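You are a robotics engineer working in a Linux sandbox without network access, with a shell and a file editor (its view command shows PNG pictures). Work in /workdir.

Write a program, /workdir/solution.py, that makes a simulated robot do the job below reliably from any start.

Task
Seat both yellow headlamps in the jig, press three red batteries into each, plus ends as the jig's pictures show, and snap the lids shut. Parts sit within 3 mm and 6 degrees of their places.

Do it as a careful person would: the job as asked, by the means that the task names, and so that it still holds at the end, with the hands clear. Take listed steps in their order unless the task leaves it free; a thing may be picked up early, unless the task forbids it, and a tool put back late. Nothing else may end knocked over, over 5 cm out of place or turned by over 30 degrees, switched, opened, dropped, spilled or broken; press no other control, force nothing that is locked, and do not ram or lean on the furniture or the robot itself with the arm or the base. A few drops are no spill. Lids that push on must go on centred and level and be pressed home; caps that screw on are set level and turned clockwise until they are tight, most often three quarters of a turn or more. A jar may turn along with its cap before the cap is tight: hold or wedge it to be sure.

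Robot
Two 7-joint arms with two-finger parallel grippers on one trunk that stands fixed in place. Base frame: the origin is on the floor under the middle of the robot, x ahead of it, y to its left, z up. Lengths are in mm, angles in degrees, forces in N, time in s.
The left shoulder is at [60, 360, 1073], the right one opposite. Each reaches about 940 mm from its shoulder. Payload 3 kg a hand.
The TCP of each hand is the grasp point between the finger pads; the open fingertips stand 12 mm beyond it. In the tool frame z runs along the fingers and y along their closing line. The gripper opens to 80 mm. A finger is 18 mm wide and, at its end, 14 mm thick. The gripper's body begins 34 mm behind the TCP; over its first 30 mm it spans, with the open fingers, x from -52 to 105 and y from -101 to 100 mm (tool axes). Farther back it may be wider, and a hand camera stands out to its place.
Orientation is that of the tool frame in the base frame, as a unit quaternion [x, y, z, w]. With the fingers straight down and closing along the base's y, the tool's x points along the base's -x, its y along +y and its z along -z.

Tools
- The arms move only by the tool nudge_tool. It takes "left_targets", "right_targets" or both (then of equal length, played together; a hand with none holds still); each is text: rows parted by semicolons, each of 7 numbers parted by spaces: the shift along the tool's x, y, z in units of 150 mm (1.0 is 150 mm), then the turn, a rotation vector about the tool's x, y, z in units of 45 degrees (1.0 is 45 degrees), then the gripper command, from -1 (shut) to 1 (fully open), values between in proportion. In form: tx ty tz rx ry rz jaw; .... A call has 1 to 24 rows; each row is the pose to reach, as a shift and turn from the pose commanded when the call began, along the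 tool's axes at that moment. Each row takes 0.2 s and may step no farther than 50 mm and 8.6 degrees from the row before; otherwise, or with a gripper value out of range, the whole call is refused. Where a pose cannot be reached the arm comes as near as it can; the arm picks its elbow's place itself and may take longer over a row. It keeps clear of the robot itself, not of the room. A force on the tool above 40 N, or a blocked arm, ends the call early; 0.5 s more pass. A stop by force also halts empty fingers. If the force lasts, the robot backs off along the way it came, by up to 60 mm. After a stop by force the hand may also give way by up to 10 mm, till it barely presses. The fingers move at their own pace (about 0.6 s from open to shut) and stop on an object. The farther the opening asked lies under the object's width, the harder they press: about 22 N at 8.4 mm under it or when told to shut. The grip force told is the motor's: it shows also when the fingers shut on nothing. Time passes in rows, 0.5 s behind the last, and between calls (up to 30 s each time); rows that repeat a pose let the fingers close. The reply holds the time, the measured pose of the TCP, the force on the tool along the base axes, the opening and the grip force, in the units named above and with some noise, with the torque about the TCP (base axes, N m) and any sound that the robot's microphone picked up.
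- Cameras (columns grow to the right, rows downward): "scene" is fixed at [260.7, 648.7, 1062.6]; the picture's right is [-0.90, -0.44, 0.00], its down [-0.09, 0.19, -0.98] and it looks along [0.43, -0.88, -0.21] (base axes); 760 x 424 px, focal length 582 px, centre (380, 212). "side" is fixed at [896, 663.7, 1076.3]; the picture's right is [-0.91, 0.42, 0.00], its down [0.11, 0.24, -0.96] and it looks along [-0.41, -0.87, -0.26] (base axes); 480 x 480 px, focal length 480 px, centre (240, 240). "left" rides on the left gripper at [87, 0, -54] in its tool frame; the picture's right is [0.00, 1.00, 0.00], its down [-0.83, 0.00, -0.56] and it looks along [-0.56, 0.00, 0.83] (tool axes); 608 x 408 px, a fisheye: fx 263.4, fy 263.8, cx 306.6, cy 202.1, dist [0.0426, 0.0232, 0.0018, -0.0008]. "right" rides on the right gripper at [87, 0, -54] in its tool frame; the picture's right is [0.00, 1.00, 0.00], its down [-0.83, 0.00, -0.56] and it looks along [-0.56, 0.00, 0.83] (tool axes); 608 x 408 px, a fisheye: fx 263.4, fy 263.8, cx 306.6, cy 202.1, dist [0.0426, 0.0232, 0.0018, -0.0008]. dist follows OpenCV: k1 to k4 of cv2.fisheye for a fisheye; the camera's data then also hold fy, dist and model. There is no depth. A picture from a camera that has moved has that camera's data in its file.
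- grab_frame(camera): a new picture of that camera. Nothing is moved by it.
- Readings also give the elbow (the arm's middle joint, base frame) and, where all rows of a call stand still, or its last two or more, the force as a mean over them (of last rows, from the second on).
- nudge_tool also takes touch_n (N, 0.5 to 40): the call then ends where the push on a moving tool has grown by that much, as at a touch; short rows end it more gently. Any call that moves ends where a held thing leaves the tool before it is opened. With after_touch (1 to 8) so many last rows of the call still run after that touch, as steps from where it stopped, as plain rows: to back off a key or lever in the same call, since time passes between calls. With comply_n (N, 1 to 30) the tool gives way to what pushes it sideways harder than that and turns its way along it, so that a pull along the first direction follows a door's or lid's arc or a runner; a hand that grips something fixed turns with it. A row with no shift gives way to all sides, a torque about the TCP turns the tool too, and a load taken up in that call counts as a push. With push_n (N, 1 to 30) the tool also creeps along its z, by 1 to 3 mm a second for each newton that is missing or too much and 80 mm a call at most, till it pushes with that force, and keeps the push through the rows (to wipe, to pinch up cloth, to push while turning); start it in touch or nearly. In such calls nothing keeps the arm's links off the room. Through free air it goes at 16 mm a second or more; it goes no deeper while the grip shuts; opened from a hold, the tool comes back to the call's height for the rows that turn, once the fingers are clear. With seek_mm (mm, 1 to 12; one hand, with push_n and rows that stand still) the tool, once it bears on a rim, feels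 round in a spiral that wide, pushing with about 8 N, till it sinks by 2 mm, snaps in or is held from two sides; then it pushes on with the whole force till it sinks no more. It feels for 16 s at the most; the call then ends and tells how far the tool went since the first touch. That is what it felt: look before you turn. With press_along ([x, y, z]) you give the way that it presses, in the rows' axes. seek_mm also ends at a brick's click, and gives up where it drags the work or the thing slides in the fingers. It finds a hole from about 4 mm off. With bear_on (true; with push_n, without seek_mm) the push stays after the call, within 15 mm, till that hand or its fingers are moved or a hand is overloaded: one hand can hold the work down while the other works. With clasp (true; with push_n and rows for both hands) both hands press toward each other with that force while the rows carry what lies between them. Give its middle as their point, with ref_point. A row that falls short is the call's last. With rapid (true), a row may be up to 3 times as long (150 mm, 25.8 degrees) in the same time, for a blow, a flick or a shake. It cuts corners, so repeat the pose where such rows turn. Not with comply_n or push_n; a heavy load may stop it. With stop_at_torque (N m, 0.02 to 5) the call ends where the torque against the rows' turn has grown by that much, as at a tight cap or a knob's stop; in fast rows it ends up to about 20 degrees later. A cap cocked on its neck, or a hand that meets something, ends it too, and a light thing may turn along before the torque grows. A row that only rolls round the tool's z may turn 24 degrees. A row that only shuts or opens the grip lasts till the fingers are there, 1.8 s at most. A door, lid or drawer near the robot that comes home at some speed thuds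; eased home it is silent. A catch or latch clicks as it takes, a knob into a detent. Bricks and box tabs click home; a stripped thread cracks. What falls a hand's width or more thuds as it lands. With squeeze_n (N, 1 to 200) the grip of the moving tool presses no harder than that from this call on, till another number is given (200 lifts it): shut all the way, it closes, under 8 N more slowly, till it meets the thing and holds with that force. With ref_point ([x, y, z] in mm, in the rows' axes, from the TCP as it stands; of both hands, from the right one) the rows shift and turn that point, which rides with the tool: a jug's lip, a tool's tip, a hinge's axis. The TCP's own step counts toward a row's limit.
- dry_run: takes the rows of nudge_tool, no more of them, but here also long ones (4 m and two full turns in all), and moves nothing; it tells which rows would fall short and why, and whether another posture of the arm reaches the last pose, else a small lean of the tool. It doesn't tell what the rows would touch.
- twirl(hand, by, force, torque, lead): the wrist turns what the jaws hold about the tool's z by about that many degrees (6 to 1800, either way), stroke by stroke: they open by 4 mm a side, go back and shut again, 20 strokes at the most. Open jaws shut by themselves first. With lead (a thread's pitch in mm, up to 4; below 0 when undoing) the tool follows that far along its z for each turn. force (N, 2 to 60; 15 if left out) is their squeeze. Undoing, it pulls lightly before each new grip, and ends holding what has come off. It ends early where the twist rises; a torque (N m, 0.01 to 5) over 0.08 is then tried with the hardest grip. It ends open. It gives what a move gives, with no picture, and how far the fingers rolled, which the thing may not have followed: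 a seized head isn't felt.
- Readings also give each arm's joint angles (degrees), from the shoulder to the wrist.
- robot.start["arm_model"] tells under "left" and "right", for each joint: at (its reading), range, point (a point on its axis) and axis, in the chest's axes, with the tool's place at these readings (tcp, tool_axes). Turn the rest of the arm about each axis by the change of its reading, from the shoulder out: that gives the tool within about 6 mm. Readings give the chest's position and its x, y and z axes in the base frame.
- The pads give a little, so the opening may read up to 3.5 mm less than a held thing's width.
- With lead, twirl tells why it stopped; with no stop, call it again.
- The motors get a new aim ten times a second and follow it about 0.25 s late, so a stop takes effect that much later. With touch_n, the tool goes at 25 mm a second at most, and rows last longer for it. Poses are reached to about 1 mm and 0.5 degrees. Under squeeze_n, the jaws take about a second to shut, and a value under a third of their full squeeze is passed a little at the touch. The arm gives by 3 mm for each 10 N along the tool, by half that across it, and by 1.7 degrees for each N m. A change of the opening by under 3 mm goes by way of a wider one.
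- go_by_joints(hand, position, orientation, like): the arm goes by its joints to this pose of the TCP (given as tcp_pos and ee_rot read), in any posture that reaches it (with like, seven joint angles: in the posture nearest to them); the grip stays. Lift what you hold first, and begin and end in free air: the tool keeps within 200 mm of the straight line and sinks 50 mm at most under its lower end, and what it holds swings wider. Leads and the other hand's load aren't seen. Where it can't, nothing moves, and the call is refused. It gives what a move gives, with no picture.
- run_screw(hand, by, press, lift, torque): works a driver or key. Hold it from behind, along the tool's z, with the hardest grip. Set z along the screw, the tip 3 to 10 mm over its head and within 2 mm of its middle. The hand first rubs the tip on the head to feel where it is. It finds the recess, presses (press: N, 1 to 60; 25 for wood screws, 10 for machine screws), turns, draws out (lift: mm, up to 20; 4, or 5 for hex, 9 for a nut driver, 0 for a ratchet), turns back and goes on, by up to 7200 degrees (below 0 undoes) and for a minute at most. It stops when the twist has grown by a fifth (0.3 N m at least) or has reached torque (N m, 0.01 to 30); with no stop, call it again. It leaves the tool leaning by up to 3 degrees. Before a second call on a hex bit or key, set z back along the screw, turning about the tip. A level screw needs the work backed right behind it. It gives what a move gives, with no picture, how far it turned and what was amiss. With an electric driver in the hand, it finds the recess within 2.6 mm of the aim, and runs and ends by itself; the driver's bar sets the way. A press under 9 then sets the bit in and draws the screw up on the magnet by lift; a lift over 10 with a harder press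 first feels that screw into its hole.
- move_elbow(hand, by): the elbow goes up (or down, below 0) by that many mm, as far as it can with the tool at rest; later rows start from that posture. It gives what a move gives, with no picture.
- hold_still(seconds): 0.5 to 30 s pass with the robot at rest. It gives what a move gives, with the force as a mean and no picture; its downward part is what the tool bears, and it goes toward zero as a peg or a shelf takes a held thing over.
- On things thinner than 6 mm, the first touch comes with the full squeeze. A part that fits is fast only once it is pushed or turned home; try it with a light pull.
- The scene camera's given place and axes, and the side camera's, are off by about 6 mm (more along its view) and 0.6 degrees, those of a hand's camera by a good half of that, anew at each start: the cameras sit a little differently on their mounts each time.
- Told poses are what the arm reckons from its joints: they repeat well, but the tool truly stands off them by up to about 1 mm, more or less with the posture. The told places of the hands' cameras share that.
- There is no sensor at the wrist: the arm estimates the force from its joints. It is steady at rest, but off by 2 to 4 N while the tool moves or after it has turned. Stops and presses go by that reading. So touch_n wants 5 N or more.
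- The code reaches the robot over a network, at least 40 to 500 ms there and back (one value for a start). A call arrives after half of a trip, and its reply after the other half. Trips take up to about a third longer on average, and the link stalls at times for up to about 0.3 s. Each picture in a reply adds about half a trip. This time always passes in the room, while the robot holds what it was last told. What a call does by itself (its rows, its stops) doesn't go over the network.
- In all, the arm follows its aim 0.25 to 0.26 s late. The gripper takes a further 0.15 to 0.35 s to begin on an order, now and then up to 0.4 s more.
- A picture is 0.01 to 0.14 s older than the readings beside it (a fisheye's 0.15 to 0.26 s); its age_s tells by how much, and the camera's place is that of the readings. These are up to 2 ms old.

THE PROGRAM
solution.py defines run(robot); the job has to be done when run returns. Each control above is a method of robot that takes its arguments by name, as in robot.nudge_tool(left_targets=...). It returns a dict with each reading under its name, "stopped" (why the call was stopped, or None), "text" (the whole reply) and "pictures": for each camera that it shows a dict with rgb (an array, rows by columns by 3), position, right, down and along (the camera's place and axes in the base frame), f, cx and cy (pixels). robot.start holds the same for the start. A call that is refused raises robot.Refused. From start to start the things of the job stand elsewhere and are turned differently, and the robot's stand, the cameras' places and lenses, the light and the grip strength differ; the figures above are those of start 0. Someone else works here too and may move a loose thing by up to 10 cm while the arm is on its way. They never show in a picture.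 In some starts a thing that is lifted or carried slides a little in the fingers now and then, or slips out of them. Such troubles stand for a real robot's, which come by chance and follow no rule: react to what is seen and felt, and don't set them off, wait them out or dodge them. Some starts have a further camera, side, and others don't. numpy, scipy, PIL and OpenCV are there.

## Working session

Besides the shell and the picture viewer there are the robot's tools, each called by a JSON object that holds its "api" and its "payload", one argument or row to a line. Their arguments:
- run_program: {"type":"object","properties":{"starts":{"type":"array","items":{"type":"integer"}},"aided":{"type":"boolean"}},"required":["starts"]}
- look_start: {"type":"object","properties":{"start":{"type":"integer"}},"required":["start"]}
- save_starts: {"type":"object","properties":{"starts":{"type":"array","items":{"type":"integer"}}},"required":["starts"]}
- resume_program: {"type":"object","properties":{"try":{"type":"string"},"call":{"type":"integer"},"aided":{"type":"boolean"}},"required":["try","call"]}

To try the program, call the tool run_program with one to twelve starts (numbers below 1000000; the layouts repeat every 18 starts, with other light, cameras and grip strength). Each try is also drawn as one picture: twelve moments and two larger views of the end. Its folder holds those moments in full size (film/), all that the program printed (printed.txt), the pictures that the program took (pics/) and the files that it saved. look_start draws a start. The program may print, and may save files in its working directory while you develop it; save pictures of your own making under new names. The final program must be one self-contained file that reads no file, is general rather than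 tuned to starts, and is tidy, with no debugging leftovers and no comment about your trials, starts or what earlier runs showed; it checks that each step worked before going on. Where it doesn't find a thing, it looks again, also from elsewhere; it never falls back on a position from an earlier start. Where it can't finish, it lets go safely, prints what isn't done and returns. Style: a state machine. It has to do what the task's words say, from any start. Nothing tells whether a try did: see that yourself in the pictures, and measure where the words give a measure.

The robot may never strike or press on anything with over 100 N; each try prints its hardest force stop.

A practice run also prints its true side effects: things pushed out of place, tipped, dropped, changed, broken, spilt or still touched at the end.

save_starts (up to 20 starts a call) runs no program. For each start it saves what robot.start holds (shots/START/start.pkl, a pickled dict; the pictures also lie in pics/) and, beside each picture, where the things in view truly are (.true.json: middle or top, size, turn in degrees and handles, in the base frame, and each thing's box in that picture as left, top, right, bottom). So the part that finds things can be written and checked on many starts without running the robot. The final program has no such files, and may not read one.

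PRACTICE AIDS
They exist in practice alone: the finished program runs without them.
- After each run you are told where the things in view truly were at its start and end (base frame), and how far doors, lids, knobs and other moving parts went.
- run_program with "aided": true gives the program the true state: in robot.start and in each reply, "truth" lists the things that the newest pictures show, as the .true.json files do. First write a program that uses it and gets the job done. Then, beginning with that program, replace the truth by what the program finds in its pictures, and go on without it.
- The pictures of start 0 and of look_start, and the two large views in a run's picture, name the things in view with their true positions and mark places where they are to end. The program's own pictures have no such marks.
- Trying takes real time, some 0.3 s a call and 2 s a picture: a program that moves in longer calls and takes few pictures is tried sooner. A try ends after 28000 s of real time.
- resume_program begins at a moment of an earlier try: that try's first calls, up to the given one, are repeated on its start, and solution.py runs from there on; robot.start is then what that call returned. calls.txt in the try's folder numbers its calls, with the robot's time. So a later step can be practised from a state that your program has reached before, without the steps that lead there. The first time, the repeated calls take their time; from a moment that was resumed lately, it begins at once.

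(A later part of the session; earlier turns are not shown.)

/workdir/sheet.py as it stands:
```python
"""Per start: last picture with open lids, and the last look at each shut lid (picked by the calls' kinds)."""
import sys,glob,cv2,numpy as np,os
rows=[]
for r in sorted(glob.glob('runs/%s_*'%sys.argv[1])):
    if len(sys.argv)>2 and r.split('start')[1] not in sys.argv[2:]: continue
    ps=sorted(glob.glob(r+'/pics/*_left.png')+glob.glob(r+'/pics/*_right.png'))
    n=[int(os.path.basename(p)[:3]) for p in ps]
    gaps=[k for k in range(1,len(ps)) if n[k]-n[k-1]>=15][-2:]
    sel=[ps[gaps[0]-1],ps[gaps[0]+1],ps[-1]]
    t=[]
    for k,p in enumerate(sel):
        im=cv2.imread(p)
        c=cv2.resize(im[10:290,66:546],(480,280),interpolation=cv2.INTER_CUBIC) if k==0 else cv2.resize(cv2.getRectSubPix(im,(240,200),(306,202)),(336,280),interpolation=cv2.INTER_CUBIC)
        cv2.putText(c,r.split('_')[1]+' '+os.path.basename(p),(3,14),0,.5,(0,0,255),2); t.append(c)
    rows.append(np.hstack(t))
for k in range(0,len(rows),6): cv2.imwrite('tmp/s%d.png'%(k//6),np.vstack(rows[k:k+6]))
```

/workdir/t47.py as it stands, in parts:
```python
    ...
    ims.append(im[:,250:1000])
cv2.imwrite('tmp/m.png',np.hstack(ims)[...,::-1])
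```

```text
truly, parts that move: winter headlamp lid turns from 0 (shut) to 180 (open) degrees: 180 at the start, 180 to 180 on the way, 180 at the end; headlamp button slides from 0 (shut) to 2 (open) mm: -0 at the start, -0 to -0 on the way, -0 at the end; winter headlamp lid turns from 0 (shut) to 180 (open) degrees: 180 at the start, 180 to 180 on the way, 180 at the end; battery contact spring slides from 0 (shut) to 3 (open) mm: -0 at the start, -0 to 1.6 on the way, 1.4 at the end; winter headlamp lid turns from 0 (shut) to 180 (open) degrees: 180 at the start, -0 to 180 on the way, -0 at the end; winter headlamp lid turns from 0 (shut) to 180 (open) degrees: 180 at the start, 180 to 180 on the way, 180 at the end; winter headlamp lid turns from 0 (shut) to 180 (open) degrees: 180 at the start, 180 to 180 on the way, 180 at the end; winter headlamp lid turns from 0 (shut) to 180 (open) degrees: 180 at the start, 180 to 180 on the way, 180 at the end
Drawing a lamp clear of its neighbours.
A headlamp is seated.
A headlamp is seated.
A battery is pressed in.
A battery is pressed in.
A battery is pressed in.
A battery is pressed in.
A battery is moved to a handier spot.
A battery is pressed in.
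A battery is pressed in.
A lid is snapped shut.
A lid is snapped shut.
Both headlamps are loaded and shut.

start 180322: the program ran to its end; ended at 564 s after 292 calls; force stops 0; side effects: none; picture: runs/038_start180322/film.png
truly, at the start (base frame, mm): winter headlamp middle [605.0, 198.0, 758.0], turned -38.0 degrees; lithium battery middle [753.0, -260.0, 752.0], turned -67.0 degrees; lithium battery middle [601.0, -48.0, 745.0], turned 105.0 degrees; lithium battery middle [603.0, -145.0, 745.0], turned 110.0 degrees; winter headlamp middle [761.0, 188.0, 761.0], turned 90.0 degrees; lithium battery middle [849.0, -237.0, 745.0], turned -106.0 degrees; lithium battery middle [599.0, -207.0, 751.0], turned -16.0 degrees; lithium battery middle [824.0, -291.0, 745.0], turned -4.0 degrees; battery contact spring middle [592.0, 222.0, 761.0], slid to -0.0 (shut 0.0, open 3.0); battery contact spring middle [621.0, 184.0, 768.0], slid to -0.0 (shut 0.0, open 3.0); headlamp button middle [618.0, 215.0, 759.0], slid to -0.0 (shut 0.0, open 2.0); winter headlamp lid middle [579.0, 165.0, 758.0], turned to 180.0 degrees (shut 0.0, open 180.0); headlamp button middle [740.0, 188.0, 760.0], slid to -0.0 (shut 0.0, open 2.0); winter headlamp lid middle [802.0, 188.0, 768.0], turned to 180.0 degrees (shut 0.0, open 180.0); lamp jig middle [718.0, 20.0, 762.0], turned -90.0 degrees; lamp kit board middle [725.0, 0.0, 751.0], turned -90.0 degrees
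truly, at the end (base frame, mm): winter headlamp middle [736.0, 69.0, 777.0], turned 90.0 degrees; lithium battery middle [736.0, 68.0, 782.0], turned -90.0 degrees; lithium battery middle [735.0, -31.0, 782.0], turned -91.0 degrees; lithium battery middle [724.0, -29.0, 782.0], turned 89.0 degrees; winter headlamp middle [736.0, -30.0, 777.0], turned 89.0 degrees; lithium battery middle [724.0, 70.0, 782.0], turned 90.0 degrees; lithium battery middle [747.0, -30.0, 782.0], turned 89.0 degrees; lithium battery middle [748.0, 70.0, 782.0], turned 90.0 degrees
truly, parts that move: battery contact spring slides from 0 (shut) to 3 (open) mm: -0 at the start, -0 to 1.6 on the way, 1.4 at the end; headlamp button slides from 0 (shut) to 2 (open) mm: -0 at the start, -0 to -0 on the way, -0 at the end; winter headlamp lid turns from 0 (shut) to 180 (open) degrees: 180 at the start, 180 to 180 on the way, 180 at the end; winter headlamp lid turns from 0 (shut) to 180 (open) degrees: 180 at the start, 180 to 180 on the way, 180 at the end; winter headlamp lid turns from 0 (shut) to 180 (open) degrees: 180 at the start, -0 to 180 on the way, -0 at the end; winter headlamp lid turns from 0 (shut) to 180 (open) degrees: 180 at the start, 180 to 180 on the way, 180 at the end; winter headlamp lid turns from 0 (shut) to 180 (open) degrees: 180 at the start, -0 to 180 on the way, -0 at the end; winter headlamp lid turns from 0 (shut) to 180 (open) degrees: 180 at the start, -0 to 180 on the way, -0 at the end
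A headlamp is seated.
A headlamp is seated.
A battery is pressed in.
Drawing a battery clear of its neighbours.
A battery is pressed in.
A battery is moved to a handier spot.
A battery is pressed in.
A battery is moved to a handier spot.
A battery is pressed in.
A battery is pressed in.
A battery is pressed in.
A lid is snapped shut.
A lid is snapped shut.
Both headlamps are loaded and shut.
```

```bash
cd /workdir && cmp solution.py final_v6.py && echo same && python sheet.py 038 && ls runs | grep 038 | tr '\n' ' ' && ls -la tmp/s0.png tmp/s1.png
```

```text
same
038_start108059 038_start126210 038_start144103 038_start162249 038_start180322 038_start36064 038_start38009 038_start52202 038_start54004 038_start61209 038_start72126 038_start90559 -rw-r--r-- 1 agent agent 2740938 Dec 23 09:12 tmp/s0.png
-rw-r--r-- 1 agent agent 2794335 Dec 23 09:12 tmp/s1.png
```

View /workdir/tmp/s0.png

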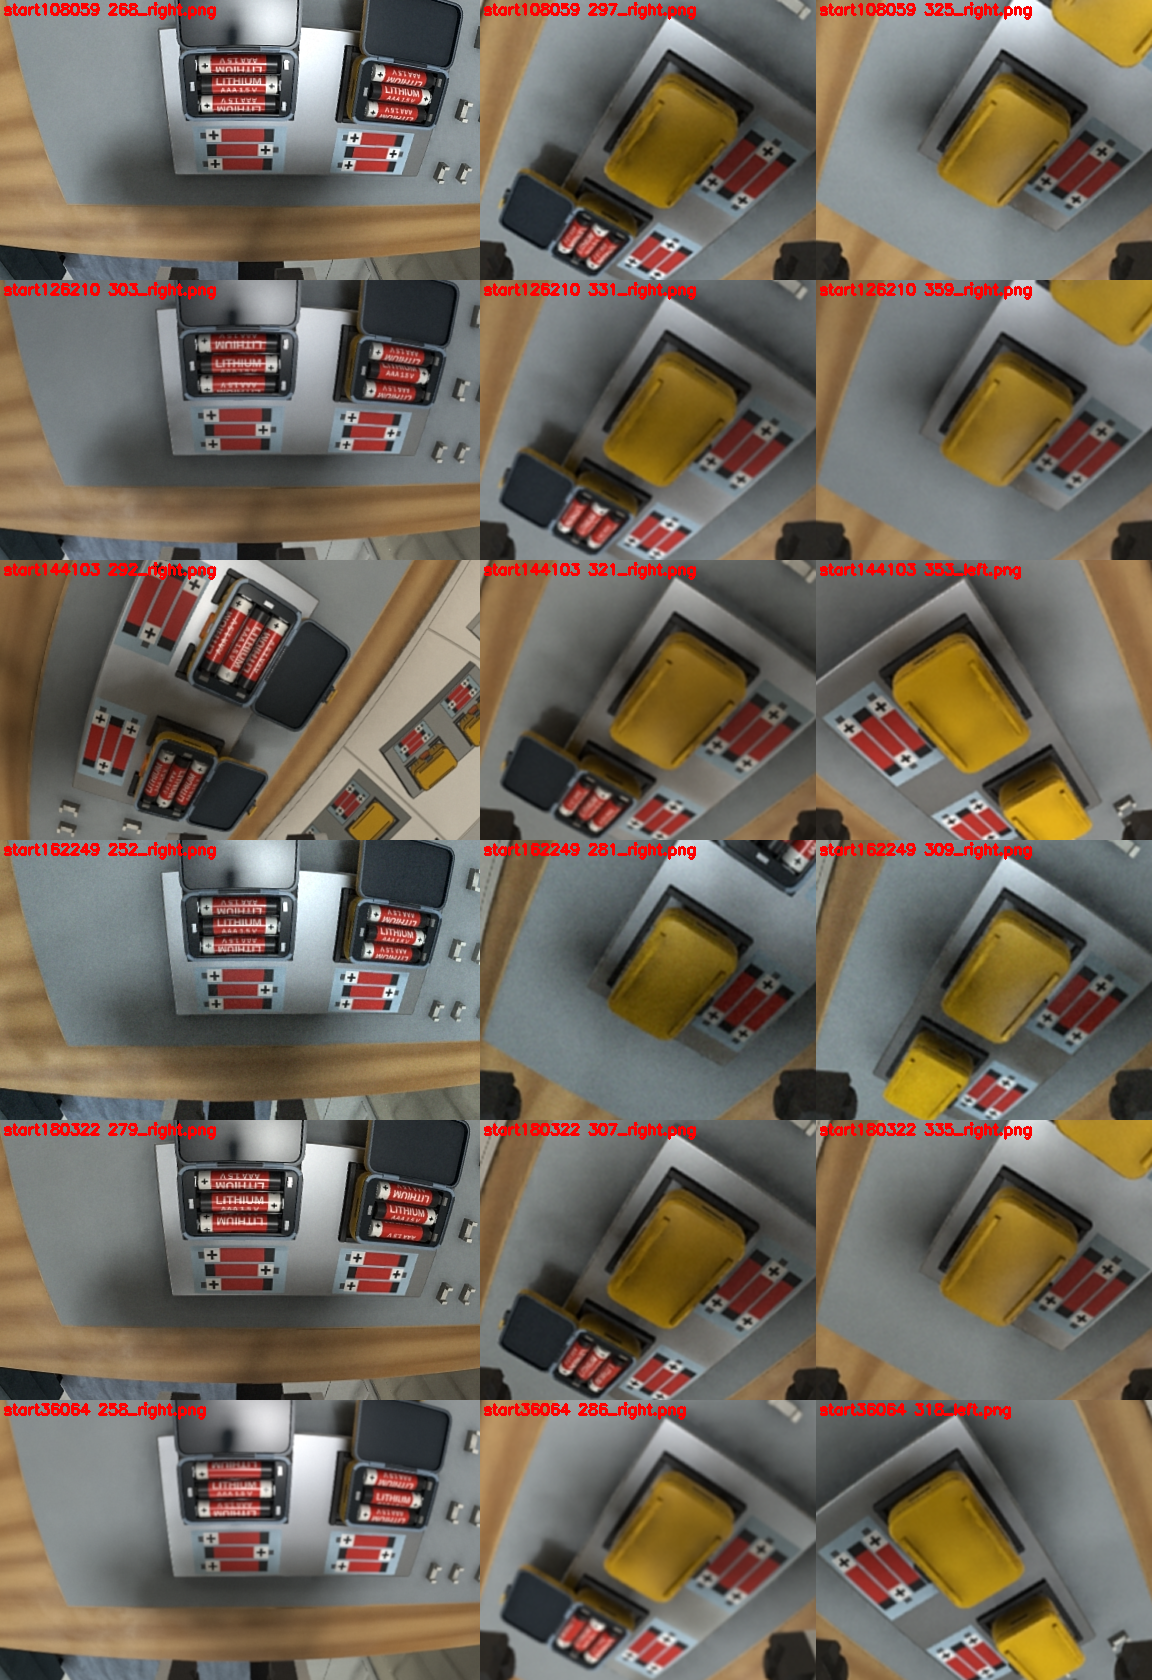

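View /workdir/tmp/s1.png

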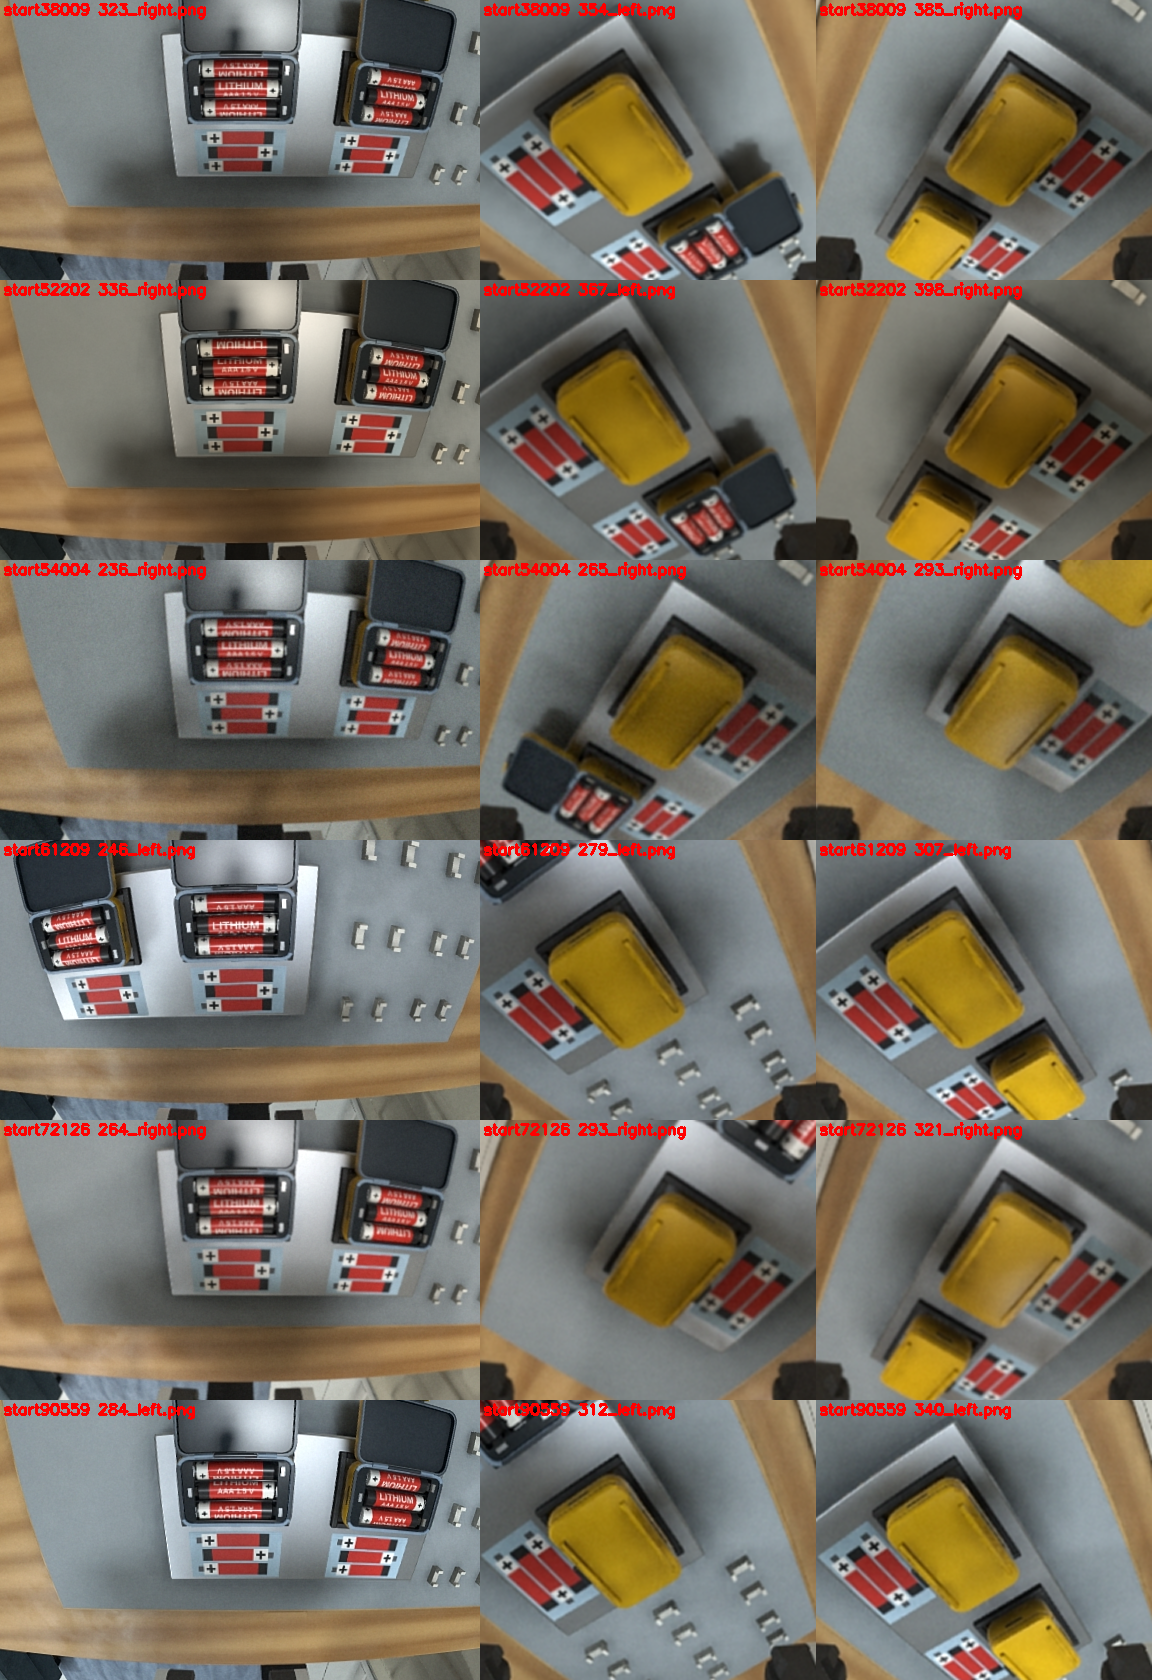

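```bash
cd /workdir && ls runs/038_start52202/film | tr '\n' ' '; cat > t54.py <<'EOF'
import glob,cv2,numpy as np,os
rows=[]
for s in ('38009','52202'):
    r='runs/038_start'+s
    ps=sorted(glob.glob(r+'/pics/*_left.png')+glob.glob(r+'/pics/*_right.png'))[-4:]
    t=[]
    for p,lab in zip(ps,('lid 1 before','lid 1 after','lid 2 before','lid 2 after')):
        c=cv2.resize(cv2.getRectSubPix(cv2.imread(p),(150,140),(306,202)),(330,308),interpolation=cv2.INTER_CUBIC)
        cv2.putText(c,s+' '+lab,(3,14),0,.5,(0,0,255),2); t.append(c)
    rows.append(np.hstack(t))
cv2.imwrite('tmp/m.png',np.vstack(rows))
for s in ('38009','52202'): print(cv2.imread('runs/038_start%s/film.png'%s).shape)
EOF
python t54.py
```

```text
00_0s.png 01_30s.png 02_58s.png 03_95s.png 04_127s.png 05_162s.png 06_203s.png 07_262s.png 08_327s.png 09_454s.png 10_562s.png 11_682s.png (1000, 1280, 3)
(1000, 1280, 3)
```

View /workdir/tmp/m.png

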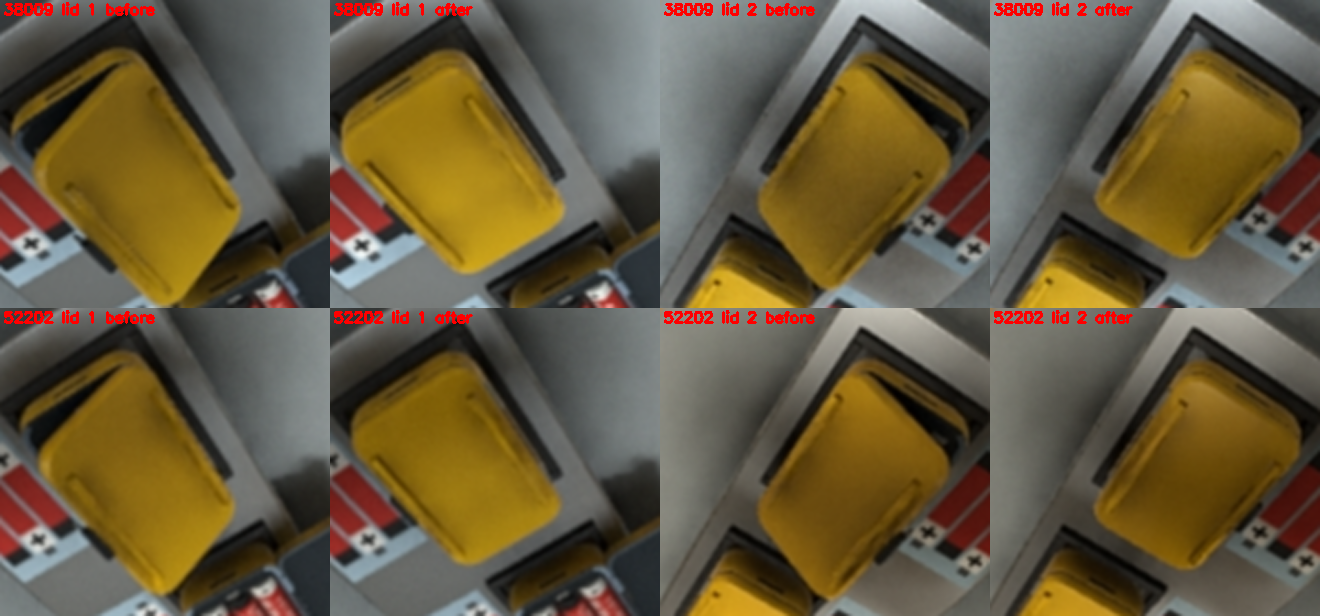

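View /workdir/runs/038_start52202/film.png

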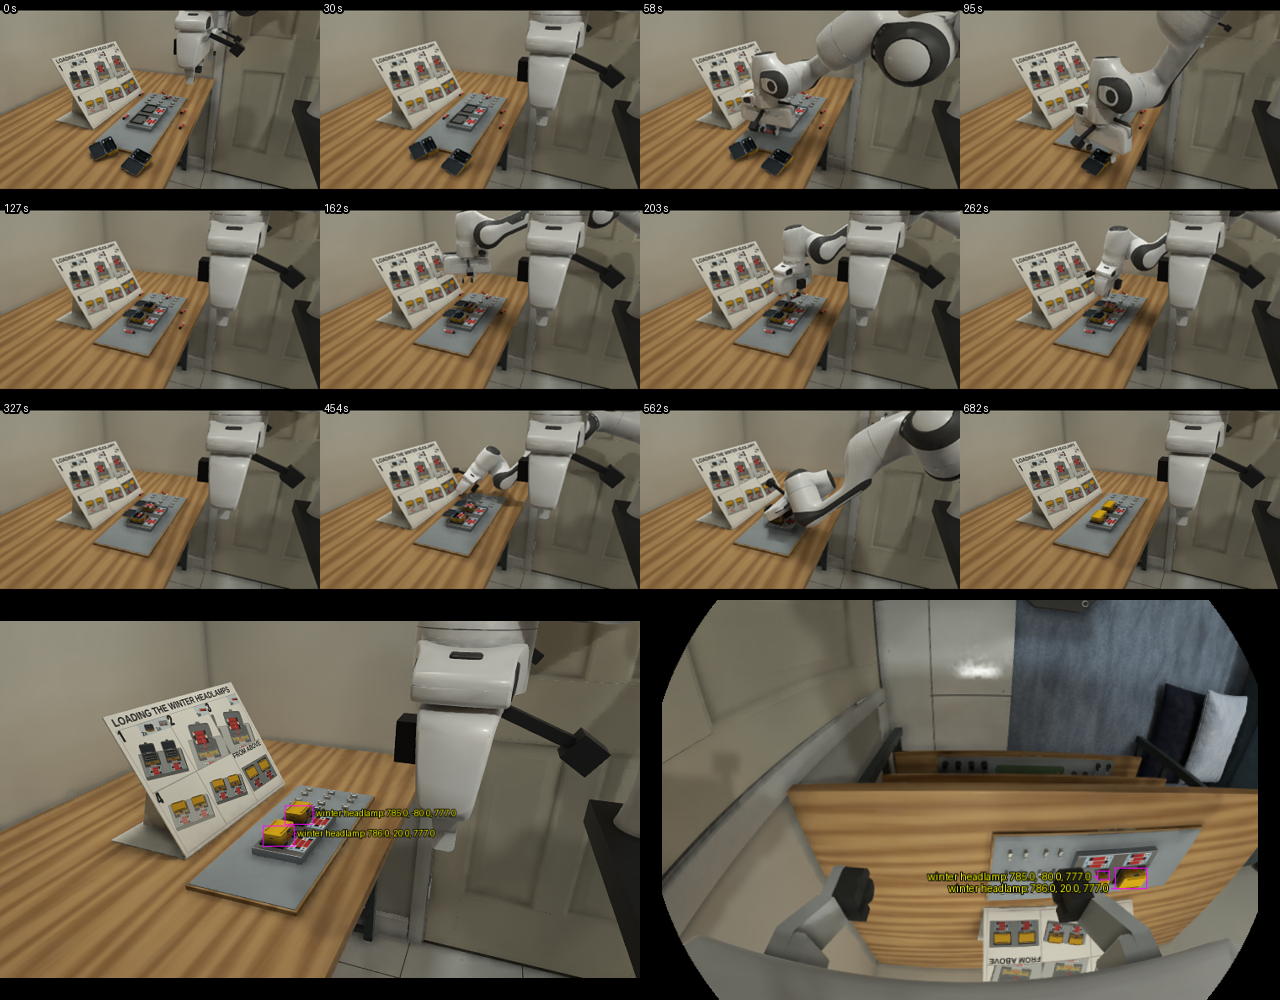

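```bash
cd /workdir && grep -nEi "truth|open\(|pickle|debug|todo|trial|earlier run|start [0-9]|layout|import (os|sys|time)" solution.py; echo "grep done"; awk 'length>120' solution.py | wc -l; python -c "print([(s,s%18) for s in (198359,216075,234114,252133,270152,288176,306182)])"
```

```text
grep done
0
[(198359, 17), (216075, 3), (234114, 6), (252133, 7), (270152, 8), (288176, 14), (306182, 2)]
```

{"api": "run_program", "payload": {
  "starts": [198359,216075,234114,252133,270152,288176,306182]
}}

```text
start 198359: the program ran to its end; ended at 582 s after 318 calls; force stops 0; side effects: none; picture: runs/039_start198359/film.png
truly, at the start (base frame, mm): winter headlamp middle [707.0, 187.0, 761.0], turned -67.0 degrees; lithium battery middle [732.0, -274.0, 745.0], turned 108.0 degrees; lithium battery middle [565.0, -16.0, 745.0], turned -59.0 degrees; lithium battery middle [596.0, -260.0, 745.0], turned -49.0 degrees; winter headlamp middle [561.0, 104.0, 750.0], turned 83.0 degrees; lithium battery middle [840.0, -247.0, 745.0], turned 60.0 degrees; lithium battery middle [563.0, -86.0, 745.0], turned -90.0 degrees; lithium battery middle [811.0, 98.0, 756.0], turned 78.0 degrees; lamp jig middle [718.0, 20.0, 762.0], turned -90.0 degrees; lamp kit board middle [725.0, 0.0, 751.0], turned -90.0 degrees; battery contact spring middle [563.0, 127.0, 757.0], slid to -0.0 (shut 0.0, open 3.0); winter headlamp lid middle [602.0, 99.0, 757.0], turned to 180.0 degrees (shut 0.0, open 180.0); winter headlamp lid middle [669.0, 171.0, 768.0], turned to 180.0 degrees (shut 0.0, open 180.0); headlamp button middle [540.0, 107.0, 749.0], slid to -0.0 (shut 0.0, open 2.0); headlamp button middle [727.0, 195.0, 760.0], slid to -0.0 (shut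 0.0, open 2.0); headlamp leaflet middle [944.0, 29.0, 873.0], turned -89.0 degrees
truly, at the end (base frame, mm): winter headlamp middle [735.0, 70.0, 777.0], turned 90.0 degrees; lithium battery middle [747.0, 70.0, 782.0], turned 90.0 degrees; lithium battery middle [723.0, -29.0, 782.0], turned 89.0 degrees; lithium battery middle [735.0, 69.0, 782.0], turned -91.0 degrees; winter headlamp middle [735.0, -30.0, 777.0], turned 89.0 degrees; lithium battery middle [723.0, 70.0, 782.0], turned 90.0 degrees; lithium battery middle [747.0, -30.0, 782.0], turned 89.0 degrees; lithium battery middle [735.0, -31.0, 782.0], turned -91.0 degrees
truly, parts that move: battery contact spring slides from 0 (shut) to 3 (open) mm: -0 at the start, -0 to 1.6 on the way, 1.4 at the end; winter headlamp lid turns from 0 (shut) to 180 (open) degrees: 180 at the start, 180 to 180 on the way, 180 at the end; winter headlamp lid turns from 0 (shut) to 180 (open) degrees: 180 at the start, 180 to 180 on the way, 180 at the end; headlamp button slides from 0 (shut) to 2 (open) mm: -0 at the start, -0 to -0 on the way, -0 at the end; winter headlamp lid turns from 0 (shut) to 180 (open) degrees: 180 at the start, -0 to 180 on the way, -0 at the end; winter headlamp lid turns from 0 (shut) to 180 (open) degrees: 180 at the start, 180 to 180 on the way, 180 at the end; winter headlamp lid turns from 0 (shut) to 180 (open) degrees: 180 at the start, 180 to 180 on the way, 180 at the end; winter headlamp lid turns from 0 (shut) to 180 (open) degrees: 180 at the start, 180 to 180 on the way, 180 at the end
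A battery is moved to a handier spot.
A headlamp is seated.
A headlamp is seated.
A battery is pressed in.
A battery is pressed in.
A battery is pressed in.
A battery is pressed in.
Drawing a battery clear of its neighbours.
Drawing a battery clear of its neighbours.
A battery is moved to a handier spot.
A battery is pressed in.
A battery is moved to a handier spot.
A battery is pressed in.
A lid is snapped shut.
A lid is snapped shut.
Both headlamps are loaded and shut.

start 216075: the program ran to its end; ended at 481 s after 239 calls; force stops 0; side effects: none; picture: runs/039_start216075/film.png
truly, at the start (base frame, mm): winter headlamp middle [615.0, -13.0, 760.0], turned -111.0 degrees; lithium battery middle [640.0, -243.0, 756.0], turned -40.0 degrees; lithium battery middle [702.0, -244.0, 756.0], turned 179.0 degrees; lithium battery middle [582.0, -188.0, 745.0], turned 90.0 degrees; winter headlamp middle [732.0, 278.0, 756.0], turned -89.0 degrees; lithium battery middle [693.0, -285.0, 745.0], turned -12.0 degrees; lithium battery middle [754.0, -298.0, 745.0], turned -66.0 degrees; lithium battery middle [596.0, -114.0, 745.0], turned -86.0 degrees; headlamp button middle [634.0, -21.0, 766.0], slid to -0.0 (shut 0.0, open 2.0); winter headlamp lid middle [690.0, 278.0, 762.0], turned to 180.0 degrees (shut 0.0, open 180.0); battery contact spring middle [631.0, 4.0, 773.0], slid to -0.0 (shut 0.0, open 3.0); winter headlamp lid middle [577.0, 3.0, 753.0], turned to 179.9 degrees (shut 0.0, open 180.0); headlamp button middle [753.0, 278.0, 754.0], slid to -0.0 (shut 0.0, open 2.0); lamp kit board middle [725.0, 0.0, 751.0], turned -90.0 degrees; lamp jig middle [718.0, 20.0, 762.0], turned -90.0 degrees
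truly, at the end (base frame, mm): winter headlamp middle [736.0, -29.0, 777.0], turned 89.0 degrees; lithium battery middle [736.0, 70.0, 782.0], turned -90.0 degrees; lithium battery middle [724.0, -28.0, 782.0], turned 89.0 degrees; lithium battery middle [747.0, -28.0, 782.0], turned 89.0 degrees; winter headlamp middle [736.0, 71.0, 777.0], turned 90.0 degrees; lithium battery middle [724.0, 72.0, 782.0], turned 90.0 degrees; lithium battery middle [748.0, 72.0, 782.0], turned 90.0 degrees; lithium battery middle [736.0, -30.0, 782.0], turned -91.0 degrees
truly, parts that move: headlamp button slides from 0 (shut) to 2 (open) mm: -0 at the start, -0 to -0 on the way, -0 at the end; winter headlamp lid turns from 0 (shut) to 180 (open) degrees: 180 at the start, 180 to 180 on the way, 180 at the end; battery contact spring slides from 0 (shut) to 3 (open) mm: -0 at the start, -0 to 1.6 on the way, 1.4 at the end; winter headlamp lid turns from 0 (shut) to 180 (open) degrees: 179.9 at the start, 179.9 to 179.9 on the way, 179.9 at the end; winter headlamp lid turns from 0 (shut) to 180 (open) degrees: 179.9 at the start, -0 to 180 on the way, -0 at the end; winter headlamp lid turns from 0 (shut) to 180 (open) degrees: 180 at the start, 32.8 to 180 on the way, 32.8 at the end; winter headlamp lid turns from 0 (shut) to 180 (open) degrees: 180 at the start, 180 to 180 on the way, 180 at the end; winter headlamp lid turns from 0 (shut) to 180 (open) degrees: 180 at the start, 180 to 180 on the way, 180 at the end
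A headlamp is seated.
A headlamp is seated.
A battery is pressed in.
A battery is pressed in.
A battery is pressed in.
A battery is pressed in.
A battery is pressed in.
A battery is pressed in.
A lid is snapped shut.
A lid is snapped shut.
Both headlamps are loaded and shut.

start 234114: the program ran to its end; ended at 647 s after 269 calls; force stops 1, the hardest at 40 N; side effects: none; picture: runs/039_start234114/film.png
truly, at the start (base frame, mm): winter headlamp middle [777.0, 277.0, 750.0], turned -169.0 degrees; lithium battery middle [586.0, 161.0, 745.0], turned -147.0 degrees; lithium battery middle [591.0, -82.0, 745.0], turned 75.0 degrees; lithium battery middle [819.0, -126.0, 756.0], turned -105.0 degrees; winter headlamp middle [646.0, 286.0, 751.0], turned -119.0 degrees; lithium battery middle [746.0, -297.0, 745.0], turned 158.0 degrees; lithium battery middle [821.0, -262.0, 745.0], turned 9.0 degrees; lithium battery middle [739.0, -230.0, 756.0], turned -103.0 degrees; winter headlamp lid middle [610.0, 306.0, 757.0], turned to 180.0 degrees (shut 0.0, open 180.0); battery contact spring middle [646.0, 312.0, 757.0], slid to -0.0 (shut 0.0, open 3.0); battery contact spring middle [667.0, 300.0, 757.0], slid to -0.0 (shut 0.0, open 3.0); lamp jig middle [717.0, 20.0, 762.0], turned -90.0 degrees; headlamp button middle [664.0, 275.0, 750.0], slid to -0.0 (shut 0.0, open 2.0); lamp kit board middle [725.0, 0.0, 751.0], turned -90.0 degrees; winter headlamp lid middle [769.0, 317.0, 757.0], turned to 180.0 degrees (shut 0.0, open 180.0); headlamp leaflet middle [964.0, -14.0, 873.0], turned -89.0 degrees
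truly, at the end (base frame, mm): winter headlamp middle [735.0, 71.0, 777.0], turned 90.0 degrees; lithium battery middle [736.0, -29.0, 782.0], turned -90.0 degrees; lithium battery middle [748.0, -28.0, 782.0], turned 90.0 degrees; lithium battery middle [724.0, -28.0, 782.0], turned 90.0 degrees; winter headlamp middle [736.0, -29.0, 777.0], turned 90.0 degrees; lithium battery middle [747.0, 72.0, 782.0], turned 90.0 degrees; lithium battery middle [723.0, 72.0, 782.0], turned 90.0 degrees; lithium battery middle [735.0, 71.0, 782.0], turned -90.0 degrees
truly, parts that move: winter headlamp lid turns from 0 (shut) to 180 (open) degrees: 180 at the start, 180 to 180 on the way, 180 at the end; battery contact spring slides from 0 (shut) to 3 (open) mm: -0 at the start, -0 to 1.6 on the way, 1.4 at the end; headlamp button slides from 0 (shut) to 2 (open) mm: -0 at the start, -0 to -0 on the way, -0 at the end; winter headlamp lid turns from 0 (shut) to 180 (open) degrees: 180 at the start, 180 to 180 on the way, 180 at the end; winter headlamp lid turns from 0 (shut) to 180 (open) degrees: 180 at the start, -0 to 180 on the way, -0 at the end; winter headlamp lid turns from 0 (shut) to 180 (open) degrees: 180 at the start, 180 to 180 on the way, 180 at the end; winter headlamp lid turns from 0 (shut) to 180 (open) degrees: 180 at the start, 180 to 180 on the way, 180 at the end; winter headlamp lid turns from 0 (shut) to 180 (open) degrees: 180 at the start, 180 to 180 on the way, 180 at the end
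A battery is moved to a handier spot.
A headlamp is seated.
A headlamp is seated.
A battery is moved to a handier spot.
A battery is pressed in.
A battery is pressed in.
A battery is pressed in.
A battery is pressed in.
A battery is pressed in.
A battery is pressed in.
A lid is snapped shut.
A lid is snapped shut.
Both headlamps are loaded and shut.

start 252133: the program ran to its end; ended at 497 s after 251 calls; force stops 0; side effects: none; picture: runs/039_start252133/film.png
truly, at the start (base frame, mm): winter headlamp middle [617.0, 80.0, 761.0], turned 46.0 degrees; lithium battery middle [623.0, -74.0, 756.0], turned 25.0 degrees; lithium battery middle [825.0, -304.0, 756.0], turned 75.0 degrees; lithium battery middle [712.0, 56.0, 756.0], turned -33.0 degrees; winter headlamp middle [804.0, 96.0, 761.0], turned 177.0 degrees; lithium battery middle [637.0, -194.0, 756.0], turned -61.0 degrees; lithium battery middle [590.0, -185.0, 745.0], turned 54.0 degrees; lithium battery middle [770.0, -389.0, 745.0], turned -110.0 degrees; headlamp button middle [602.0, 95.0, 760.0], slid to -0.0 (shut 0.0, open 2.0); winter headlamp lid middle [646.0, 51.0, 768.0], turned to 180.0 degrees (shut 0.0, open 180.0); lamp jig middle [718.0, -80.0, 762.0], turned -90.0 degrees; lamp kit board middle [725.0, -100.0, 751.0], turned -90.0 degrees; winter headlamp lid middle [806.0, 137.0, 768.0], turned to 180.0 degrees (shut 0.0, open 180.0)
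truly, at the end (base frame, mm): winter headlamp middle [735.0, -129.0, 777.0], turned 90.0 degrees; lithium battery middle [723.0, -129.0, 782.0], turned 90.0 degrees; lithium battery middle [724.0, -28.0, 782.0], turned 89.0 degrees; lithium battery middle [736.0, -29.0, 782.0], turned -91.0 degrees; winter headlamp middle [735.0, -29.0, 777.0], turned 89.0 degrees; lithium battery middle [735.0, -130.0, 782.0], turned -90.0 degrees; lithium battery middle [747.0, -129.0, 782.0], turned 90.0 degrees; lithium battery middle [747.0, -28.0, 782.0], turned 89.0 degrees; battery contact spring middle [723.0, -154.0, 784.0], slid to 1.4 (shut 0.0, open 3.0); headlamp button middle [714.0, -129.0, 776.0], slid to -0.0 (shut 0.0, open 2.0); winter headlamp lid middle [735.0, -129.0, 792.0], turned to -0.0 degrees (shut 0.0, open 180.0); battery contact spring middle [747.0, -154.0, 784.0], slid to 1.4 (shut 0.0, open 3.0); battery contact spring middle [735.0, -105.0, 784.0], slid to 1.4 (shut 0.0, open 3.0)
truly, parts that move: headlamp button slides from 0 (shut) to 2 (open) mm: -0 at the start, -0 to -0 on the way, -0 at the end; winter headlamp lid turns from 0 (shut) to 180 (open) degrees: 180 at the start, 180 to 180 on the way, 180 at the end; winter headlamp lid turns from 0 (shut) to 180 (open) degrees: 180 at the start, 180 to 180 on the way, 180 at the end; winter headlamp lid turns from 0 (shut) to 180 (open) degrees: 180 at the start, -0 to 180 on the way, -0 at the end; battery contact spring slides from 0 (shut) to 3 (open) mm: -0 at the start, -0 to 1.6 on the way, 1.4 at the end; winter headlamp lid turns from 0 (shut) to 180 (open) degrees: 180 at the start, 180 to 180 on the way, 180 at the end; winter headlamp lid turns from 0 (shut) to 180 (open) degrees: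 180 at the start, 180 to 180 on the way, 180 at the end; winter headlamp lid turns from 0 (shut) to 180 (open) degrees: 180 at the start, 180 to 180 on the way, 180 at the end
A headlamp is seated.
A headlamp is seated.
A battery is pressed in.
A battery is pressed in.
A battery is pressed in.
A battery is pressed in.
A battery is pressed in.
A battery is moved to a handier spot.
A battery is pressed in.
A lid is snapped shut.
A lid is snapped shut.
Both headlamps are loaded and shut.

start 270152: the program ran to its end; ended at 645 s after 267 calls; force stops 0; side effects: none; picture: runs/039_start270152/film.png
truly, at the start (base frame, mm): winter headlamp middle [654.0, 170.0, 761.0], turned 46.0 degrees; lithium battery middle [560.0, -68.0, 745.0], turned 76.0 degrees; lithium battery middle [584.0, 1.0, 745.0], turned -92.0 degrees; lithium battery middle [604.0, -64.0, 751.0], turned 163.0 degrees; winter headlamp middle [791.0, 193.0, 761.0], turned 24.0 degrees; lithium battery middle [588.0, -115.0, 745.0], turned 20.0 degrees; lithium battery middle [825.0, -296.0, 756.0], turned -179.0 degrees; lithium battery middle [590.0, -178.0, 745.0], turned 72.0 degrees; headlamp button middle [639.0, 185.0, 760.0], slid to -0.0 (shut 0.0, open 2.0); winter headlamp lid middle [684.0, 141.0, 768.0], turned to 180.0 degrees (shut 0.0, open 180.0); headlamp button middle [782.0, 212.0, 760.0], slid to -0.0 (shut 0.0, open 2.0); lamp jig middle [718.0, -30.0, 762.0], turned -90.0 degrees; lamp kit board middle [725.0, -50.0, 751.0], turned -90.0 degrees; winter headlamp lid middle [808.0, 155.0, 768.0], turned to 180.0 degrees (shut 0.0, open 180.0); headlamp leaflet middle [973.0, -10.0, 873.0], turned -95.0 degrees
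truly, at the end (base frame, mm): winter headlamp middle [736.0, -80.0, 777.0], turned 90.0 degrees; lithium battery middle [748.0, 20.0, 782.0], turned 89.0 degrees; lithium battery middle [723.0, 20.0, 782.0], turned 89.0 degrees; lithium battery middle [735.0, 18.0, 782.0], turned -91.0 degrees; winter headlamp middle [736.0, 19.0, 777.0], turned 89.0 degrees; lithium battery middle [736.0, -81.0, 782.0], turned -90.0 degrees; lithium battery middle [724.0, -80.0, 782.0], turned 90.0 degrees; lithium battery middle [748.0, -80.0, 782.0], turned 90.0 degrees
truly, parts that move: headlamp button slides from 0 (shut) to 2 (open) mm: -0 at the start, -0 to -0 on the way, -0 at the end; winter headlamp lid turns from 0 (shut) to 180 (open) degrees: 180 at the start, 180 to 180 on the way, 180 at the end; winter headlamp lid turns from 0 (shut) to 180 (open) degrees: 180 at the start, 180 to 180 on the way, 180 at the end; battery contact spring slides from 0 (shut) to 3 (open) mm: -0 at the start, -0 to 1.6 on the way, 1.4 at the end; winter headlamp lid turns from 0 (shut) to 180 (open) degrees: 180 at the start, 28.4 to 180 on the way, 28.4 at the end; winter headlamp lid turns from 0 (shut) to 180 (open) degrees: 180 at the start, 180 to 180 on the way, 180 at the end; winter headlamp lid turns from 0 (shut) to 180 (open) degrees: 180 at the start, 180 to 180 on the way, 180 at the end; winter headlamp lid turns from 0 (shut) to 180 (open) degrees: 180 at the start, 180 to 180 on the way, 180 at the end
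A headlamp is seated.
A headlamp is seated.
A battery is moved to a handier spot.
A battery is pressed in.
A battery is pressed in.
A battery is pressed in.
A battery is moved to a handier spot.
A battery is pressed in.
A battery is pressed in.
A battery is pressed in.
A lid is snapped shut.
A lid is snapped shut.
Both headlamps are loaded and shut.

start 288176: the program ran to its end; ended at 625 s after 297 calls; force stops 0; side effects: none; picture: runs/039_start288176/film.png
truly, at the start (base frame, mm): winter headlamp middle [666.0, 240.0, 761.0], turned -83.0 degrees; lithium battery middle [901.0, -181.0, 745.0], turned 136.0 degrees; lithium battery middle [647.0, -1.0, 745.0], turned 47.0 degrees; lithium battery middle [834.0, 242.0, 756.0], turned -167.0 degrees; winter headlamp middle [646.0, 94.0, 756.0], turned 136.0 degrees; lithium battery middle [790.0, -184.0, 756.0], turned 17.0 degrees; lithium battery middle [843.0, -18.0, 756.0], turned 105.0 degrees; lithium battery middle [688.0, -89.0, 756.0], turned -98.0 degrees; battery contact spring middle [650.0, 261.0, 761.0], slid to -0.0 (shut 0.0, open 3.0); winter headlamp lid middle [626.0, 234.0, 752.0], turned to 179.9 degrees (shut 0.0, open 180.0); headlamp button middle [687.0, 243.0, 767.0], slid to -0.0 (shut 0.0, open 2.0); winter headlamp lid middle [673.0, 124.0, 769.0], turned to 179.9 degrees (shut 0.0, open 180.0); headlamp button middle [632.0, 79.0, 752.0], slid to -0.0 (shut 0.0, open 2.0); lamp kit board middle [775.0, 50.0, 751.0], turned -90.0 degrees; lamp jig middle [768.0, 70.0, 762.0], turned -90.0 degrees
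truly, at the end (base frame, mm): winter headlamp middle [786.0, 20.0, 777.0], turned 90.0 degrees; lithium battery middle [798.0, 21.0, 783.0], turned 90.0 degrees; lithium battery middle [797.0, 121.0, 782.0], turned 90.0 degrees; lithium battery middle [773.0, 121.0, 782.0], turned 90.0 degrees; winter headlamp middle [786.0, 120.0, 777.0], turned 90.0 degrees; lithium battery middle [774.0, 20.0, 782.0], turned 90.0 degrees; lithium battery middle [786.0, 119.0, 782.0], turned -90.0 degrees; lithium battery middle [786.0, 19.0, 782.0], turned -90.0 degrees; door middle [150.0, -622.0, 999.0], turned to 0.0 degrees (shut 0.0, open 100.0)
truly, parts that move: battery contact spring slides from 0 (shut) to 3 (open) mm: -0 at the start, -0 to 1.6 on the way, 1.4 at the end; winter headlamp lid turns from 0 (shut) to 180 (open) degrees: 179.9 at the start, 179.9 to 179.9 on the way, 179.9 at the end; headlamp button slides from 0 (shut) to 2 (open) mm: -0 at the start, -0 to -0 on the way, -0 at the end; winter headlamp lid turns from 0 (shut) to 180 (open) degrees: 179.9 at the start, 179.9 to 180 on the way, 180 at the end; door turns from 0 (shut) to 100 (open) degrees: 0 at the start, 0 to 0 on the way, 0 at the end; winter headlamp lid turns from 0 (shut) to 180 (open) degrees: 179.9 at the start, -0 to 180 on the way, -0 at the end; winter headlamp lid turns from 0 (shut) to 180 (open) degrees: 180 at the start, 180 to 180 on the way, 180 at the end; winter headlamp lid turns from 0 (shut) to 180 (open) degrees: 180 at the start, -0 to 180 on the way, -0 at the end
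A battery is moved to a handier spot.
A headlamp is seated.
A headlamp is seated.
A battery is pressed in.
A battery is pressed in.
A battery is moved to a handier spot.
A battery is pressed in.
A battery is pressed in.
A battery is moved to a handier spot.
A battery is pressed in.
A battery is moved to a handier spot.
A battery is pressed in.
A lid is snapped shut.
A lid is snapped shut.
Both headlamps are loaded and shut.

start 306182: the program ran to its end; ended at 705 s after 353 calls; force stops 1, the hardest at 40 N; side effects: none; picture: runs/039_start306182/film.png
truly, at the start (base frame, mm): winter headlamp middle [804.0, 209.0, 759.0], turned 142.0 degrees; lithium battery middle [756.0, -260.0, 756.0], turned -105.0 degrees; lithium battery middle [914.0, -275.0, 745.0], turned -92.0 degrees; lithium battery middle [624.0, -29.0, 745.0], turned -95.0 degrees; winter headlamp middle [682.0, 224.0, 756.0], turned 164.0 degrees; lithium battery middle [652.0, -155.0, 745.0], turned -105.0 degrees; lithium battery middle [857.0, -1.0, 756.0], turned -93.0 degrees; lithium battery middle [799.0, -323.0, 745.0], turned 143.0 degrees; headlamp button middle [676.0, 204.0, 761.0], slid to -0.0 (shut 0.0, open 2.0); winter headlamp lid middle [694.0, 263.0, 750.0], turned to 179.7 degrees (shut 0.0, open 180.0); lamp jig middle [768.0, -30.0, 762.0], turned -90.0 degrees; lamp kit board middle [775.0, -50.0, 751.0], turned -90.0 degrees; headlamp button middle [791.0, 193.0, 762.0], slid to -0.0 (shut 0.0, open 2.0)
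truly, at the end (base frame, mm): winter headlamp middle [786.0, 21.0, 777.0], turned 90.0 degrees; lithium battery middle [773.0, -78.0, 782.0], turned 90.0 degrees; lithium battery middle [797.0, 22.0, 782.0], turned 90.0 degrees; lithium battery middle [785.0, -80.0, 782.0], turned -90.0 degrees; winter headlamp middle [785.0, -79.0, 777.0], turned 90.0 degrees; lithium battery middle [797.0, -78.0, 782.0], turned 90.0 degrees; lithium battery middle [786.0, 20.0, 782.0], turned -90.0 degrees; lithium battery middle [774.0, 22.0, 782.0], turned 90.0 degrees
truly, parts that move: headlamp button slides from 0 (shut) to 2 (open) mm: -0 at the start, -0 to -0 on the way, -0 at the end; winter headlamp lid turns from 0 (shut) to 180 (open) degrees: 179.7 at the start, -0 to 180 on the way, -0 at the end; winter headlamp lid turns from 0 (shut) to 180 (open) degrees: 180 at the start, 180 to 180 on the way, 180 at the end; winter headlamp lid turns from 0 (shut) to 180 (open) degrees: 179.7 at the start, 179.7 to 179.7 on the way, 179.7 at the end; battery contact spring slides from 0 (shut) to 3 (open) mm: -0 at the start, -0 to 1.6 on the way, 1.4 at the end; winter headlamp lid turns from 0 (shut) to 180 (open) degrees: 180 at the start, 180 to 180 on the way, 180 at the end; winter headlamp lid turns from 0 (shut) to 180 (open) degrees: 180 at the start, 139.9 to 180 on the way, 139.9 at the end; winter headlamp lid turns from 0 (shut) to 180 (open) degrees: 179.8 at the start, 179.8 to 179.8 on the way, 179.8 at the end
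A battery is moved to a handier spot.
A headlamp is seated.
A headlamp is seated.
A battery is pressed in.
A battery is moved to a handier spot.
A battery is pressed in.
A battery is pressed in.
A battery is pressed in.
Drawing a battery clear of its neighbours.
A battery is no longer where it was seen.
A battery is moved to a handier spot.
A battery is pressed in.
Drawing a battery clear of its neighbours.
A battery is no longer where it was seen.
Drawing a battery clear of its neighbours.
Drawing a battery clear of its neighbours.
A battery is pressed in.
A lid is snapped shut.
A lid is snapped shut.
Both headlamps are loaded and shut.
```

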